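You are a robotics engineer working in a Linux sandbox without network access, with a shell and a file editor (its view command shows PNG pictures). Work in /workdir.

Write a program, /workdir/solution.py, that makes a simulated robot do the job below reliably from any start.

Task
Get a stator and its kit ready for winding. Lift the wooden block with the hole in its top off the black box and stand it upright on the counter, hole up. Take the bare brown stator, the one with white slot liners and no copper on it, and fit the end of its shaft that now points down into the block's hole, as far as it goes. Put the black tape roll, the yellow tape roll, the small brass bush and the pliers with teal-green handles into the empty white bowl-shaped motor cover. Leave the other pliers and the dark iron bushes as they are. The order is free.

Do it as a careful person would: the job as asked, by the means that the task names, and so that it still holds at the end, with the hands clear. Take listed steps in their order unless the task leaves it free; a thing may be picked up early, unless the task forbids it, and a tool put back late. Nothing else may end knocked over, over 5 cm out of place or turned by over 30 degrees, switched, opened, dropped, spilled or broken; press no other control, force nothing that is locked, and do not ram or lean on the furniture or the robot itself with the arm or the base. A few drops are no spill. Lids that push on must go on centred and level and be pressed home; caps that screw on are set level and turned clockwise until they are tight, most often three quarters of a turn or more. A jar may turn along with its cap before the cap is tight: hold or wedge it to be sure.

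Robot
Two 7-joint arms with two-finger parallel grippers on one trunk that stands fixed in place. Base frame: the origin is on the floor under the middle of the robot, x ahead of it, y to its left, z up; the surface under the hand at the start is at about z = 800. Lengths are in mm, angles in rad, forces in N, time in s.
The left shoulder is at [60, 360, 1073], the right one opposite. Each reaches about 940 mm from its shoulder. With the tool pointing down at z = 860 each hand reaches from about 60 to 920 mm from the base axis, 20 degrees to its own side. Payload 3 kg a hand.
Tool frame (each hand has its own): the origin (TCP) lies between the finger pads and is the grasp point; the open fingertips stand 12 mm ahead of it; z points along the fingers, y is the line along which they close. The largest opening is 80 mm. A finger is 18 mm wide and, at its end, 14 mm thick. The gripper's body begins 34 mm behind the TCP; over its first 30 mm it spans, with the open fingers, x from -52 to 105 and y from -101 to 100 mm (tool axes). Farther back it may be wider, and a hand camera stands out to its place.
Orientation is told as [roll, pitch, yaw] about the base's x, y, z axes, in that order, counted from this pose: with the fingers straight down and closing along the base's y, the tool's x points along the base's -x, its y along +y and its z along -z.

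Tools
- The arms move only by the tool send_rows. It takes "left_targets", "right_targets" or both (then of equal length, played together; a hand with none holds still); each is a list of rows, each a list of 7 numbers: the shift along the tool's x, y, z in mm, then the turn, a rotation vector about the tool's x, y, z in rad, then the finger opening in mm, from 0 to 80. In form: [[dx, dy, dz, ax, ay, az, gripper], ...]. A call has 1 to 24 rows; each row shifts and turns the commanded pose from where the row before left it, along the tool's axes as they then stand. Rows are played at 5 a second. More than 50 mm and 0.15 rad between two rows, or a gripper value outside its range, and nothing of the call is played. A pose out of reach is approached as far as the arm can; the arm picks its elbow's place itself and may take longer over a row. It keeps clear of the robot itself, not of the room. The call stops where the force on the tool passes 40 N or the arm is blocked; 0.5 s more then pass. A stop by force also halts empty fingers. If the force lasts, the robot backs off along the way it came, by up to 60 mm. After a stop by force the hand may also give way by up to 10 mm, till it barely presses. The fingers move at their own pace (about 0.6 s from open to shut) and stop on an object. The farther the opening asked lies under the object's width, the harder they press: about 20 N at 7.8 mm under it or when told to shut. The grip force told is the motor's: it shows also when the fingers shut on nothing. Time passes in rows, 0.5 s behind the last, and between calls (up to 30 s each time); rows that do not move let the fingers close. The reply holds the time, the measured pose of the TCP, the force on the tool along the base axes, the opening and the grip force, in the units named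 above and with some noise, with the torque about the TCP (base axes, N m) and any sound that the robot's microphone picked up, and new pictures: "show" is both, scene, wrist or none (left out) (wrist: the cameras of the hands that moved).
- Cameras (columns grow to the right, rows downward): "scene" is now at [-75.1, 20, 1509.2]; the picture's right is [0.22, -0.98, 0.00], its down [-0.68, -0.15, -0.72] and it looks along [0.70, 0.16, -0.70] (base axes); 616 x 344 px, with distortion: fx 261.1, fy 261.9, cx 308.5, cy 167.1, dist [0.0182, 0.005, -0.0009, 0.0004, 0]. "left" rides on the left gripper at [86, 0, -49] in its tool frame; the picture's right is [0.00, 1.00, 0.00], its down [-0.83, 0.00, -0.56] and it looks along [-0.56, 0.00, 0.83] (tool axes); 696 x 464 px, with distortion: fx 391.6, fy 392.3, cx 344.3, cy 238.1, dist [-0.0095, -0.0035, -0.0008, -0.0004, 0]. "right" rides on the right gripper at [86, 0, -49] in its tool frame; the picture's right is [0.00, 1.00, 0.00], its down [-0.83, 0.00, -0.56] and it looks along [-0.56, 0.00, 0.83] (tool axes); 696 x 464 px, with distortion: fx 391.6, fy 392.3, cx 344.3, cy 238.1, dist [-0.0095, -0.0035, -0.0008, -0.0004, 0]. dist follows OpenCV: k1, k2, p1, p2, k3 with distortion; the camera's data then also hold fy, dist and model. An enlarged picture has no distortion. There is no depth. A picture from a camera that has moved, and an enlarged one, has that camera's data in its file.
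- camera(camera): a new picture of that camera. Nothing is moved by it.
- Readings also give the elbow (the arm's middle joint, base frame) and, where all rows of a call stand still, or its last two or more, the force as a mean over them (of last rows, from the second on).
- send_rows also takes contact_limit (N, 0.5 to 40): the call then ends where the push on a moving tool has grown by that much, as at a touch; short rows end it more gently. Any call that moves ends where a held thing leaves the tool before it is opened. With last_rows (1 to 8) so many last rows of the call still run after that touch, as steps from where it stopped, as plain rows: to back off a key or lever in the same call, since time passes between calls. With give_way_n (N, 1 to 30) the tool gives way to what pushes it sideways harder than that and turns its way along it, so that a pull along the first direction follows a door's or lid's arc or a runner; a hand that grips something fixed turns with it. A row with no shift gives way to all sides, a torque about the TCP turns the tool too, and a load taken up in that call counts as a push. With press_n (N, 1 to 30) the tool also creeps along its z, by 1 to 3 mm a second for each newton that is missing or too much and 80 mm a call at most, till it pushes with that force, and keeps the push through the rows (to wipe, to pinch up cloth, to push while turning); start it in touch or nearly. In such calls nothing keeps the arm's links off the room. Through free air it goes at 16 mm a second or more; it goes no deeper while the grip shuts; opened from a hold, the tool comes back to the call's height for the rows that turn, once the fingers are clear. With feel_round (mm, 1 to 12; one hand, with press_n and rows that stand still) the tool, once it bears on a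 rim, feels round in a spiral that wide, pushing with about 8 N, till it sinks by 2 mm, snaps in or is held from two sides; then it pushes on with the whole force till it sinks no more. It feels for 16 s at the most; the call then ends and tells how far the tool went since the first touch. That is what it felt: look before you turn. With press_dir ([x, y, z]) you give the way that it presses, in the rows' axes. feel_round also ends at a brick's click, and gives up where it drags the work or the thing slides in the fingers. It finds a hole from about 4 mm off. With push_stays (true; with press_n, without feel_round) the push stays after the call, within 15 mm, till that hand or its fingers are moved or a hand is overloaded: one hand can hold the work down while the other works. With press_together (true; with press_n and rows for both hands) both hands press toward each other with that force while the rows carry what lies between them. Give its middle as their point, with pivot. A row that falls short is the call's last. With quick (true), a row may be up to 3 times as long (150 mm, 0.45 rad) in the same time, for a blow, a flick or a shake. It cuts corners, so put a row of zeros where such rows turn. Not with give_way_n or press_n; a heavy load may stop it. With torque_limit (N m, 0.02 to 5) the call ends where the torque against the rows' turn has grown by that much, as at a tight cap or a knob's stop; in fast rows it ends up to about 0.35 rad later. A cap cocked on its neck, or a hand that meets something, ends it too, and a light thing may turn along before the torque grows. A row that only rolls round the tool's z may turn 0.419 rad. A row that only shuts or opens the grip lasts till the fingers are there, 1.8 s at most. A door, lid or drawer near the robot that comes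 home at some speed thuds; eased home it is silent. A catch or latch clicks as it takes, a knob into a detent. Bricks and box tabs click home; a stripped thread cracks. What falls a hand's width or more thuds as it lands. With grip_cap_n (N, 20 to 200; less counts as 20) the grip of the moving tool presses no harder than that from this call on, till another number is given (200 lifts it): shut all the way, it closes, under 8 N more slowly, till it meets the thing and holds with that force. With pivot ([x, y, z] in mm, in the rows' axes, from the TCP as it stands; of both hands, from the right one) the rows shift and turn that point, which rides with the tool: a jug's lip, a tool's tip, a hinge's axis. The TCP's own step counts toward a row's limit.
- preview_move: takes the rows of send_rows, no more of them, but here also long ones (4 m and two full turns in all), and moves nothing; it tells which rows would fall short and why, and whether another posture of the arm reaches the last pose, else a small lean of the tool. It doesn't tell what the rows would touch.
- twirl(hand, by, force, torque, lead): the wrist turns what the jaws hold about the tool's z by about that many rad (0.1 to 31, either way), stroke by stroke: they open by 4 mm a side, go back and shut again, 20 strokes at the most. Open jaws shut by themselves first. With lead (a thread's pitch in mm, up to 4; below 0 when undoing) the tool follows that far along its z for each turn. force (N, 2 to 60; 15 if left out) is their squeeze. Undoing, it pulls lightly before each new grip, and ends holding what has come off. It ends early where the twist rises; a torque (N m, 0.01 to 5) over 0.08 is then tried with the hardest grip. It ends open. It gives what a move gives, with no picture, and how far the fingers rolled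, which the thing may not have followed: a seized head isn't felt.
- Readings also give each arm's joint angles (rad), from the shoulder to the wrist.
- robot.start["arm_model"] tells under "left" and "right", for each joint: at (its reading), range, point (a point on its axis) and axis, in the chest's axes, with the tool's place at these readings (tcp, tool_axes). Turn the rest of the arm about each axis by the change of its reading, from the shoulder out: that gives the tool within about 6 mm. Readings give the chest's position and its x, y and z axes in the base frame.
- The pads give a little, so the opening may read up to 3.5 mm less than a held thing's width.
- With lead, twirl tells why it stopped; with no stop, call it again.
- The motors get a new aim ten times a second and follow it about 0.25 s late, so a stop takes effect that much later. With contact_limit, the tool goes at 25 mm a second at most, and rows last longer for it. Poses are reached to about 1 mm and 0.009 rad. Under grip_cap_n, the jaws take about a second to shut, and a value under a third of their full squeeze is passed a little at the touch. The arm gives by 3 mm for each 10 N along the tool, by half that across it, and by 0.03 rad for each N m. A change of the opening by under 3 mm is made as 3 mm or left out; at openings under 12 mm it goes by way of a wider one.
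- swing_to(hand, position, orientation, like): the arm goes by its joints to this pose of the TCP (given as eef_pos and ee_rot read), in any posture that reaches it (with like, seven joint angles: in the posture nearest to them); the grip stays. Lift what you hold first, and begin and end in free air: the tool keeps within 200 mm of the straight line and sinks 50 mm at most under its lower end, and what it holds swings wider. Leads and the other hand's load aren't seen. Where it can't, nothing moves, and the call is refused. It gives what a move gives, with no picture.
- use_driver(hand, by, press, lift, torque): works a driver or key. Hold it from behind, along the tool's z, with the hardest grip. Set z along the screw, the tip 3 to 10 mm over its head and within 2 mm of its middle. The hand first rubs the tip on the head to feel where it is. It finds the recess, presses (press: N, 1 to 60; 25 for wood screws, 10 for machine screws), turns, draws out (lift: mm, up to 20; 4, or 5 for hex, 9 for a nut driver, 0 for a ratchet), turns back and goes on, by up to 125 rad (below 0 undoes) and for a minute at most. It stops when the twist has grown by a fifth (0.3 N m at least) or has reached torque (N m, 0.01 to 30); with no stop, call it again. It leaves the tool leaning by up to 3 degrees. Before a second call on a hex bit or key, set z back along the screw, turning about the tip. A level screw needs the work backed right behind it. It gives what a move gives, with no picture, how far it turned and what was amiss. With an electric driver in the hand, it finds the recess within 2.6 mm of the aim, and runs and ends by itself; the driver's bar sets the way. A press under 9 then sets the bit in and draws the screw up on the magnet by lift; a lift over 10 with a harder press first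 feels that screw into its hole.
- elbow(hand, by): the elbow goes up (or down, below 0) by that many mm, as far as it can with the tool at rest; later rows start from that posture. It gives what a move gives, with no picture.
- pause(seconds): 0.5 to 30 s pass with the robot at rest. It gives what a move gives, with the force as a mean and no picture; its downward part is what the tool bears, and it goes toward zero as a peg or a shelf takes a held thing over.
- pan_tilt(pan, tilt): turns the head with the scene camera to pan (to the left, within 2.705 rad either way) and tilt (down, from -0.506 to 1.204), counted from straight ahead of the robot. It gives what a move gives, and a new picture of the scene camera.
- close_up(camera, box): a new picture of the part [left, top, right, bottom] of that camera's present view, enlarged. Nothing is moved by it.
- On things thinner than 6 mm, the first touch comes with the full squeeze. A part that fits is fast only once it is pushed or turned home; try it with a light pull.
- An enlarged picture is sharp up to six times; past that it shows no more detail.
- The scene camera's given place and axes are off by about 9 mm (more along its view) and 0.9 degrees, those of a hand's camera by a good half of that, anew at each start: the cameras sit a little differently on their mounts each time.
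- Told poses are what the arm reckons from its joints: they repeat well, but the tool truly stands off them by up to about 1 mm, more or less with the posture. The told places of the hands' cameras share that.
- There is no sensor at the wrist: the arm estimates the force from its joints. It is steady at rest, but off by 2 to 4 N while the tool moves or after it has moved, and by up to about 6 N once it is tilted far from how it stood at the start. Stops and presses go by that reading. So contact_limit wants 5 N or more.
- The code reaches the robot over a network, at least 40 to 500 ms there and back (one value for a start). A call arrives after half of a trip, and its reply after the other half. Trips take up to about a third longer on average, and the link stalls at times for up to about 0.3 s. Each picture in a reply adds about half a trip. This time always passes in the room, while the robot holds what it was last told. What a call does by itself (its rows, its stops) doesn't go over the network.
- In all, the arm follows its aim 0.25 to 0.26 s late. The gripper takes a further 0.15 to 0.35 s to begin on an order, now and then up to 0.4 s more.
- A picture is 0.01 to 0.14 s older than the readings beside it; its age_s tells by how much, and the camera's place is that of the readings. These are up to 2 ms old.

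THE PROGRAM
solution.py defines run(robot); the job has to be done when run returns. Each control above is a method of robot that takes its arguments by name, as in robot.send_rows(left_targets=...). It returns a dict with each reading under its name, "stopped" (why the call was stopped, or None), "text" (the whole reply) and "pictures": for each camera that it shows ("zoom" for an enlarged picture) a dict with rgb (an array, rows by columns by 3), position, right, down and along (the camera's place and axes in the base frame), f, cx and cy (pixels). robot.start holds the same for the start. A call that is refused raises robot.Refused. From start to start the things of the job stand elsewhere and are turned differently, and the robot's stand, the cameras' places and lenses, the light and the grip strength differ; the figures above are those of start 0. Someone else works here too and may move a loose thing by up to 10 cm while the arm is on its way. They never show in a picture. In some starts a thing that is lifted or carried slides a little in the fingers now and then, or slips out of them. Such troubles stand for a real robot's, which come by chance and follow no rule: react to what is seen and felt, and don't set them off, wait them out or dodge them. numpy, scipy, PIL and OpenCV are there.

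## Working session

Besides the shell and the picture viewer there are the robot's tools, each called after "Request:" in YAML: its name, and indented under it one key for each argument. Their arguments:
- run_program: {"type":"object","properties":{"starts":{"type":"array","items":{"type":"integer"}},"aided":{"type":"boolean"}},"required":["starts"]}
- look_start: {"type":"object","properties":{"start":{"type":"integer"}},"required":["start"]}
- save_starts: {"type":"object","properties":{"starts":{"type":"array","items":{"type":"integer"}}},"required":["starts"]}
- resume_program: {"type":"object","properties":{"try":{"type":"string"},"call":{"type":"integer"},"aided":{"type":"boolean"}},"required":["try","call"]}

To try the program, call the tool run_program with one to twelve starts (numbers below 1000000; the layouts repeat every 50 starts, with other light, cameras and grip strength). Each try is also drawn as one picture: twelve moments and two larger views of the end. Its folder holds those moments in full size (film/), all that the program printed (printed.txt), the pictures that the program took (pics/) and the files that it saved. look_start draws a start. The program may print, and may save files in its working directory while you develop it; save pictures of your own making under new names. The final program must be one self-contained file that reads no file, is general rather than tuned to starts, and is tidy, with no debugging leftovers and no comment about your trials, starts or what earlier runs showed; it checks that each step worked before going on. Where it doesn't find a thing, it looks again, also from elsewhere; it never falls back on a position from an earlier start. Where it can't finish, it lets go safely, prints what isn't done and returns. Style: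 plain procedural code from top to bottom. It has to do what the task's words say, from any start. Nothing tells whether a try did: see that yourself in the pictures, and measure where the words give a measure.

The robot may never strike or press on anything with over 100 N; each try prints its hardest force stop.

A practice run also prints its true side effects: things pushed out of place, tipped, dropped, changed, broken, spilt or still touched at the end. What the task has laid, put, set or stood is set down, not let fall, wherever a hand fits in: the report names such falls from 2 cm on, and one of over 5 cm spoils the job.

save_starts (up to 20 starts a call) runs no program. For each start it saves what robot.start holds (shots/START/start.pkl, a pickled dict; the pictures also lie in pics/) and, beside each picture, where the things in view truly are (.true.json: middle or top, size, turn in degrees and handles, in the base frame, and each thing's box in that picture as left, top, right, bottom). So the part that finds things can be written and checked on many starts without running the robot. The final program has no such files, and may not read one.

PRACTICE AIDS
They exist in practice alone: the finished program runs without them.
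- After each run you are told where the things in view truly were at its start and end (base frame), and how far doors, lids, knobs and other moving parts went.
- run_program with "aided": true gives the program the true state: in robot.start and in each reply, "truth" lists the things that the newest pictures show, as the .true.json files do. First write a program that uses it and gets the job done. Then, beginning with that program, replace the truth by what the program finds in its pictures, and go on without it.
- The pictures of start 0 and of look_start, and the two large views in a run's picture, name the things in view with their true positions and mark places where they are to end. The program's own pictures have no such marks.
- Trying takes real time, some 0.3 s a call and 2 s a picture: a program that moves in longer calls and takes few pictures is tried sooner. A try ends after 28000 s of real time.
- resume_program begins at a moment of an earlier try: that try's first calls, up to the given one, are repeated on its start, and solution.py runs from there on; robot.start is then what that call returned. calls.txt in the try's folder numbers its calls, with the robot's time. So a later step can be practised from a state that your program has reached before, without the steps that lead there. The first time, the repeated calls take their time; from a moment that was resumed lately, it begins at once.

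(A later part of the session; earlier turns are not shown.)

```bash
cd /workdir && sed -n 900,1330p solution.py
```

```text
    """Look for the thing past what the hand carries, from one pose after the other; returns the view that shows it."""
    for pose in poses:
        travel(robot, hand, pose, load)
        if not holds(hand):
            return None
        view = look(robot, hand)
        position, axes = view["tool"]
        if name == "block":
            outline = cv2.convexHull(project(view, position + load @ axes.T))
            cv2.fillConvexPoly(view["room"], outline.astype(np.int32), 0)
        seen = find([view], name, around(LAST_SEEN[name], 110))
        if seen:
            remember(name, seen)
            return view
    return remember(name, None)


# ---------------------------------------------------------------- taking hold and letting go

def grasp_pose(name, thing, yaw, pitch, side):
    """The tool's pose on the thing. For the block and the pliers, yaw counts from their own, and side
    tells which wall of the hole or which handle is taken."""
    position, axes = thing["at"] - 9 * UP, tool_axes(yaw, pitch)
    if name == "stator":
        return thing["at"] + (SHAFT_ABOVE - 29) * thing["axis"], turn(lean_of(thing["axis"])) @ axes
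    if name == "block":
        axes = turn(lean_of(thing["axis"])) @ tool_axes(thing["yaw"] + yaw)
        return thing["at"] + axes @ [0, side * (BLOCK_HALF[1] + HOLE_RADIUS) / 2, 9], axes
    if name == "black tape":
        position -= axes[:, 1] * BERTHS[name][1]
    if name == "pliers":
        handle = handle_points(0, thing["spread"])[9] * [1, side, 1]
        position = thing["at"] + attitude(thing["yaw"], thing["pitch"], thing["roll"]) @ handle
        slope = thing["pitch"] * ramp(position[2] - COUNTER, 15, 35)
        axes = attitude(thing["yaw"] - side * thing["spread"] / 2, slope) @ axes
    tip = np.abs(axes[2]) @ [9, GRIPS[name][0] / 2 + 14, FINGERTIP]
    return at_height(position, max(position[2], COUNTER + tip + (1.2 if name == "pliers" else 2))), axes


def tried_before(pose):
    return sum(apart(position, pose[0]) < 15 and np.trace(axes.T @ pose[1]) > 2.7 for position, axes in BLOCKED)


def onward_cost(name, hand, yaw, pitch):
    """How hard it is for this hand to bring the thing to where it belongs."""
    if name == "stator":
        hole = THINGS["block"]["at"]
        return strain(hand, hole + 160 * UP, tool_axes(easy_yaw(hand, hole)))
    if name == "pliers":
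        return min([cost for cost, _ in berths(hand, name, np.zeros(3), tool_axes(yaw, pitch).T)] + [np.inf])
    return 0.003 * apart(THINGS["cover"]["at"], SHOULDER[hand]) if name in KIT else 0.0


def plan_grasp(name):
    """The crowding, hand, yaw, pitch and side of the easiest way to take the thing."""
    thing = THINGS[name]
    yaws, sides = ((0.0, np.pi), (-1, 1)) if "yaw" in thing else (np.arange(-np.pi, np.pi, np.pi / 12), (0,))
    pitches = (0.0, -0.15, 0.15, -0.3, 0.3) if name in KIT else (0.0,)
    points, tops = hand_points(GRIPS[name][0]), margins(name)
    line_of_sight = np.linspace(0.2, 1, 15)[:, None] * (CAMERA_PLACE - [0, 0, 55])
    plans = []
    for hand, yaw, pitch in itertools.product(SIDE, yaws, pitches):
        onward = onward_cost(name, hand, yaw, pitch)
        for side in sides:
            pose = grasp_pose(name, thing, yaw, pitch, side)
            cost = onward + strain(hand, *pose) / 2 + strain(hand, *shifted(pose, 130 * UP)) / 2
            cost += 3 * abs(pitch) + 3 * tried_before(pose)
            if name == "block":
                cost -= 2 * side * pose[1][2, 1]
            if name == "pliers":
                cost += 3 * (yaw > 0) + 15 * abs(pitch) + 20 * side * thing["roll"]
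            if np.isfinite(cost):
                tight = crowding(pose, points, tops)
                hidden = sinking(pose[0] + line_of_sight @ pose[1].T, tops[1]).max() > 0
                plans.append((cost + tight + hidden, tight, hand, yaw, pitch, side))
    return min(plans)[1:] if plans else None


def same_place(name, thing, seen):
    """Whether the thing still lies as it did; if so, the closer look is counted in."""
    if not seen or apart(seen["at"], thing["at"]) > 8:
        return False
    if "yaw" in thing:
        sides = 2 if name == "block" else 1
        change = wrapped(sides * (seen["yaw"] - thing["yaw"])) / sides
        if abs(change) > 0.15:
            return False
        thing["yaw"] += change / 2
    thing["at"] = (thing["at"] + seen["at"]) / 2
    return thing.get("axis", UP) @ seen.get("axis", UP) > 0.995


def grip(robot, hand, name, pose):
    """Go down to the pose and shut the fingers; tells whether they hold something of the right width."""
    _, least, most = GRIPS[name]
    return feel_to(robot, hand, pose, 7) < 8 and least < set_fingers(robot, hand, 0) < most


def take(robot, name):
    """Come down on the thing, looking twice on the way, and grip it. Returns the hand, or None."""
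    thing = locate(robot, name)
    plan = thing and plan_grasp(name)
    if not plan:
        return None
    _, hand, *way = plan
    back = thing.get("axis", UP)
    OPENING[hand] = 80.0
    above = shifted(grasp_pose(name, thing, *way), 130 * back)
    travel(robot, hand, above)
    for distance in (55.0, 45.0 if name == "stator" else 28.0):
        if not same_place(name, thing, find_again(look(robot, hand), name, thing)) and not thing.get("unmoved"):
            break
        OPENING[hand] = GRIPS[name][0]
        pose = grasp_pose(name, thing, *way)
        if feel_to(robot, hand, shifted(pose, distance * back), 12) > 8:
            BLOCKED.append(pose)
            break
    else:
        if settle(robot, hand, shifted(pose, distance * back)) and grip(robot, hand, name, pose):
            return hand
        set_fingers(robot, hand, GRIPS[name][0])
        BLOCKED.append(pose)
    move(robot, hand, [shifted(tool_pose(hand), 40 * back), above])
    remember(name, None)
    return None


def in_hand(hand, points):
    position, axes = tool_pose(hand)
    return (np.asarray(points) - position) @ axes


def let_go(robot, hand, opening):
    set_fingers(robot, hand, opening)
    pose = tool_pose(hand)
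    *near, far = [shifted(pose, -way * pose[1][:, 2]) for way in (8, 20, 40, 110)]
    move(robot, hand, [*near, within_reach(hand, *far)])


def put_back(robot, hand, name, home, load, tipping=()):
    """Set the thing down where it was taken. If it has left the fingers, it is to be looked for under them."""
    if holds(hand):
        travel(robot, hand, shifted(home, 30 * UP), load)
    if holds(hand):
        feel_to(robot, hand, home, 14)
        BLOCKED.append(home)
        move(robot, hand, [shifted(pose, tool_pose(hand)[0] - home[0]) for pose in tipping])
    else:
        print(f"The {name} slipped out of the fingers.")
    LAST_SEEN[name] = tool_pose(hand)[0]
    let_go(robot, hand, GRIPS[name][0])


# ---------------------------------------------------------------- the kit

def berths(hand, name, middle, lie):
    """Costs and poses within reach for letting go inside the cover; middle and lie place the thing in the tool."""
    cover, found = THINGS["cover"]["at"], []
    tilts = (0.42, 0.3, 0.52, 0.62) if name == "pliers" else (0.0, -0.15, 0.15, -0.3, 0.3, 0.45)
    for yaw, tilt in itertools.product(np.arange(-np.pi, np.pi, np.pi / 18), tilts):
        axes = attitude(yaw, tilt) @ lie.T
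        if name == "pliers":
            place = cover + heading(yaw) * (47 - NOSE * np.cos(tilt))
            place[2] = max(cover[2] + 8, COUNTER + 14 + NOSE * np.sin(tilt))
            cost = 6 * abs(tilt - 0.42) + 1 - np.cos(yaw - ROOM.get("nose", yaw))
        else:
            angle, out = BERTHS[name]
            wanted = heading(ROOM["nose"] + angle)
            way = axes[:, 1] if name == "black tape" else heading(yaw) * np.sign(heading(yaw) @ wanted + 1e-6)
            place = at_height(cover + out * way, COUNTER + 32)
            cost = 2 * np.arccos(-axes[2, 2].clip(-1)) + abs(tilt) + 2 * (1 - way @ wanted)
        pose = place - axes @ middle, axes
        cost += strain(hand, *pose) / 2 + strain(hand, *shifted(pose, 80 * UP)) / 2 + 5 * tried_before(pose)
        if np.isfinite(cost):
            found.append((cost, pose))
    return found


def plan_berth(hand, name, middle, lie):
    """Of the berths, the one that is easiest and leaves the hand most room; None if there is none."""
    points, tops = hand_points(GRIPS[name][2]), margins("cover")
    rim, plans = relief("cover", THINGS["cover"]), [(np.inf, None)]
    for cost, pose in berths(hand, name, middle, lie):
        cost += 0.2 * max(sinking(pose[0] + points @ pose[1].T, rim).max(), 0)
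        plans.append((cost + crowding(pose, points, tops) / 2, pose))
    return min(plans, key=lambda plan: plan[0])[1]


def lookouts_over(hand, berth):
    """Poses near the berth, one over the other, from which the hand's camera sees the cover."""
    cover, yaw = THINGS["cover"]["at"], coordinates(hand, *berth)[5]
    poses = []
    for rise, ahead in ((60, 5), (190, 70)):
        position = at_height((berth[0] + cover) / 2 + ahead * heading(yaw), cover[2] + rise)
        poses.append(within_reach(hand, position, tool_axes(yaw)))
    return poses


def let_go_in_cover(robot, hand, name):
    """Open bit by bit while rising. The black roll has a finger in its hole: feel that it doesn't hang there."""
    pose, gap = tool_pose(hand), max(NOW[hand + "_finger_gap"], GRIPS[name][1])
    for extra in (7, 10, 13):
        set_fingers(robot, hand, gap + extra)
        move(robot, hand, [shifted(pose, 6 * UP)])
        set_fingers(robot, hand, gap + extra + 8)
        move(robot, hand, [shifted(pose, 32 * UP)], step=10)
        if name != "black tape" or set_fingers(robot, hand, 0) < 4:
            break
        feel_to(robot, hand, pose, 6)
    let_go(robot, hand, gap + 18)


def inside_cover(place):
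    cover = THINGS["cover"]["at"]
    return apart(place, cover) < 50 and place[2] < cover[2] + 5


def pliers_in_cover(robot):
    pliers = locate(robot, "pliers")
    if not pliers:
        return False
    forward = attitude(pliers["yaw"], pliers["pitch"])[:, 0]
    return inside_cover(pliers["at"] + forward * (NOSE + HANDLE_LINE[0, 0]) / 2)


def lies_in_cover(robot, hand, name, place):
    """Whether the thing that was let go at this place is inside the cover."""
    remember("cover", find([look(robot, hand)], "cover", around(THINGS["cover"]["at"], 110)))
    LAST_SEEN[name] = place
    if not locate(robot, "cover"):
        return False
    return pliers_in_cover(robot) if name == "pliers" else inside_cover(place)


def put_away(robot, name):
    """Put one thing of the kit into the cover; tells whether it is there."""
    if not locate(robot, "cover") or not locate(robot, name):
        return False
    if name == "pliers" and pliers_in_cover(robot):
        return True
    if "nose" not in ROOM:
        plan = "pliers" in THINGS and plan_grasp("pliers")
        berth = plan and plan_berth(plan[1], "pliers", np.zeros(3), tool_axes(*plan[2:4]).T)
        ROOM["nose"] = bearing(THINGS["cover"]["at"] - berth[0]) if berth else 0.0
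    hand = take(robot, name)
    if not hand:
        return False
    thing, home = THINGS.pop(name), tool_pose(hand)
    if name == "pliers":
        lie = attitude(thing["yaw"], thing["pitch"], thing["roll"] / 2)
        centre, underside = thing["at"], box_points((HANDLE_LINE[0, 0], NOSE), (-26, 26), (-14,))
    else:
        outer, height = RINGS[name][1:]
        lie = attitude(coordinates(hand, *home)[5])
        centre, underside = thing["at"] - height / 2 * UP, box_points((-outer, outer), (-outer, outer), (-height,))
    load, middle = in_hand(hand, centre + underside @ lie.T), in_hand(hand, centre)
    for _ in range(4):
        cover = THINGS["cover"]["at"]
        berth = holds(hand) and plan_berth(hand, name, middle, home[1].T @ lie)
        if not berth or not spot_with_load(robot, hand, "cover", lookouts_over(hand, berth), load):
            break
        if apart(THINGS["cover"]["at"], cover) > 8:
            continue
        berth = shifted(berth, THINGS["cover"]["at"] - cover)
        if not move(robot, hand, [shifted(berth, 42 * UP)], step=25):
            if feel_to(robot, hand, shifted(berth, -12 * UP), 6) < 42:
                position, axes = tool_pose(hand)
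                let_go_in_cover(robot, hand, name)
                return lies_in_cover(robot, hand, name, position + axes @ middle)
        BLOCKED.append(berth)
    put_back(robot, hand, name, home, load)
    return False


# ---------------------------------------------------------------- the block

def plan_stand(hand, block):
    """Where to stand the held block: on bare counter, well away from its edges and from all else."""
    def room(mask):
        return cv2.distanceTransform(mask.astype(np.uint8), cv2.DIST_L2, 5) * MAP_CELL

    needed = [relief(name, thing) > 0 for name, thing in THINGS.items() if name != "box"]
    clear = room(ROOM["bare"] & (heights(None, 0.0) <= MAP_STEP))
    aside = room(~np.any(needed + [np.zeros(clear.shape)], 0))
    position, axes = tool_pose(hand)
    plans = []
    for spin in (0.0, np.pi / 2, -np.pi / 2, np.pi / 4, -np.pi / 4):
        footprint = box_points(*[(-half, half) for half in BLOCK_HALF[:2]], (0,), 4) @ attitude(block["yaw"] + spin).T
        kernel = (stencil(footprint[:, :2], 1.0, MAP_CELL) > 0).astype(np.uint8)
        least = cv2.erode(clear, kernel, borderValue=0)
        score = np.minimum(least, 40) + 0.25 * np.minimum(cv2.erode(aside, kernel), 110) - 4 * abs(spin)
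        score -= 0.02 * np.linalg.norm(ROOM["grid"] - block["at"], axis=2)
        best, spot = peak(np.where(least > 8, score, -np.inf), ROOM["grid"])
        swing = attitude(spin) @ turn(-lean_of(block["axis"]))
        pose = spot + 2 * BLOCK_HALF[2] * UP + swing @ (position - block["at"]), swing @ axes
        plans.append((best - 3 * strain(hand, *pose), pose))
    best, pose = max(plans, key=lambda plan: plan[0])
    return pose if np.isfinite(best) else None


def tip_block_up(robot, block):
    """Roll a block that lies on its side over its far edge: press on it above that edge and draw it along."""
    out = block["axis"]
    edge = at_height(block["at"] - 2 * BLOCK_HALF[2] * out, COUNTER)
    lever = 2 * BLOCK_HALF[1] * UP + 19 * out
    start = edge + lever - 5 * out + FINGERTIP * UP
    arc = [turn(angle * np.cross(out, UP)) @ (lever - np.interp(angle, (0.4, 0.85), (7.5, 4)) * UP) - lever
           for angle in np.linspace(0, 0.85, 18)]
    ways = itertools.product(SIDE, (tool_axes(bearing(out)), tool_axes(bearing(-out))))
    hand, axes = min(ways, key=lambda way: sum(strain(way[0], start + by, way[1]) for by in arc))
    if travel(robot, hand, (start + 20 * UP, axes)):
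        set_fingers(robot, hand, 0)
        if feel_to(robot, hand, (start - 4 * UP, axes), 7) < 8:
            move(robot, hand, [shifted(tool_pose(hand), by) for by in arc], step=5)
        move(robot, hand, [shifted(tool_pose(hand), 110 * UP)], step=15)
    remember("block", None)


def stand_block(robot):
    """Lift the block with one finger in its hole and one on its side, and stand it on the counter."""
    block = locate(robot, "block")
    if block and block["axis"][2] < 0.1:
        tip_block_up(robot, block)
        return False
    hand = block and take(robot, "block")
    if not hand:
        return False
    block, home = THINGS.pop("block"), tool_pose(hand)
    underside = box_points(*[(-half, half) for half in BLOCK_HALF[:2]], (-2 * BLOCK_HALF[2],))
    load = in_hand(hand, block["at"] + underside @ (turn(lean_of(block["axis"])) @ attitude(block["yaw"])).T)
    goal = plan_stand(hand, block)
    if goal and travel(robot, hand, shifted(goal, 22 * UP), load) and holds(hand):
        if feel_to(robot, hand, shifted(goal, -6 * UP), 14) < 24:
            let_go(robot, hand, GRIPS["block"][0])
            LAST_SEEN["block"] = goal[0]
            remember("block", find([look(robot, hand)], "block", around(goal[0], 40)))
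            return bool(locate(robot, "block")) and on_counter(THINGS["block"])
    put_back(robot, hand, "block", home, load)
    return False


# ---------------------------------------------------------------- the stator

def seated(stator, block):
    """Whether the shaft is so far in the hole that the core rests on the block."""
    level = abs(stator["at"][2] - block["at"][2] - CORE_THICKNESS) < 5 and stator["axis"][2] > 0.99
    return level and apart(stator["at"], block["at"]) < HOLE_RADIUS


def seen_seated(robot, hand, block):
    """The stator, if the hand's camera shows it seated in the block."""
    stator = upright_stator([look(robot, hand)], block["at"] + (CORE_THICKNESS + 12) * UP)
    return if_sure("stator", stator) if seated(stator, block) else None


def lookouts_beside(hand, toward, hang):
    """Poses on one side of the block from which the camera sees its hole past the hanging stator."""
    hole = THINGS["block"]["at"]
    way, middle = bearing(toward - hole), easy_yaw(hand, hole)
    yaw = middle + min((wrapped(way + side * 1.3 - middle) for side in (-1, 1)), key=abs)
    return [(hole + (hang + 40) * UP + out * heading(way), tool_axes(yaw)) for out in (145, 205, 85)]


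def seat_stator(robot):
    """Take the stator by its upper shaft, raise it on its lower end, and sink that into the hole as far as it goes."""
    block = locate(robot, "block")
    if not block or not locate(robot, "stator"):
        return False
    if seated(THINGS["stator"], block):
        return True
    hand = take(robot, "stator")
    if not hand:
        return False
    stator, (position, axes) = THINGS.pop("stator"), tool_pose(hand)
    end = stator["at"] - SHAFT_BELOW * stator["axis"]
    face = in_hand(hand, stator["at"])
    swings = [turn(-share * lean_of(stator["axis"])) for share in np.linspace(0, 1, 11)]
    raising = [(end + swing @ (position - end), swing @ axes) for swing in swings]
    core = box_points((-CORE_RADIUS, CORE_RADIUS), (-CORE_RADIUS, CORE_RADIUS), (0, CORE_THICKNESS + 10))
    load = face + np.vstack([core[np.hypot(*core.T[:2]) < CORE_RADIUS + 3], [0, 0, SHAFT_BELOW + 15]])
    move(robot, hand, raising[1:])
    for _ in range(4):
        lookouts = lookouts_beside(hand, end, face[2] + SHAFT_BELOW)
        view = holds(hand) and spot_with_load(robot, hand, "block", lookouts, load)
        held = view and if_sure("stator", upright_stator([view], view["tool"][0] + view["tool"][1] @ face))
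        if not held:
            break
        block, face = THINGS["block"], in_hand(hand, held["at"])
        axes = turn(-lean_of(held["axis"])) @ tool_pose(hand)[1]
        mouth = block["at"] + SHAFT_BELOW * UP - axes @ face, axes
        move(robot, hand, [shifted(mouth, 25 * UP)], step=20)
        if holds(hand) and settle(robot, hand, shifted(mouth, 25 * UP)):
            feel_to(robot, hand, shifted(mouth, -SHAFT_BELOW * UP), 14)
            if seen_seated(robot, hand, block):
                let_go(robot, hand, GRIPS["stator"][0])
                LAST_SEEN["stator"] = block["at"]
                return bool(remember("stator", seen_seated(robot, hand, block)))
        if holds(hand):
            move(robot, hand, [shifted(mouth, 40 * UP)], step=15)
    put_back(robot, hand, "stator", raising[-1], load, raising[-2::-1])
    return False


# ---------------------------------------------------------------- the job

def do_step(robot, name):
    """Try one step until it has worked, or until its thing is nowhere to be found."""
    for _ in range(7):
        if stand_block(robot) if name == "block" else seat_stator(robot) if name == "stator" else put_away(robot, name):
            return True
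        if name not in LAST_SEEN or (name in KIT and "cover" not in LAST_SEEN):
            break
    return False


def run(robot):
    for store in (NOW, GAINS, ROOM, THINGS, LAST_SEEN, BLOCKED):
        store.clear()
    note(robot.start)
    for hand in SIDE:
        OPENING[hand], MOUNT[hand] = 80.0, np.zeros(6)
    survey(robot)
    done = set()
    early = [name for name in BERTHS if name in THINGS and "cover" in THINGS and (plan_grasp(name) or [9])[0] < 2.5]
    for name in (*early, "block", "stator", *KIT):
        if name not in done and (name != "stator" or "block" in done) and do_step(robot, name):
            done.add(name)
    for hand in SIDE:
        park(robot, hand)
    missing = [name for name in ("block", "stator", *KIT) if name not in done]
    print("Not done, or not seen to be done: " + ", ".join(missing) if missing else "All done.")
```

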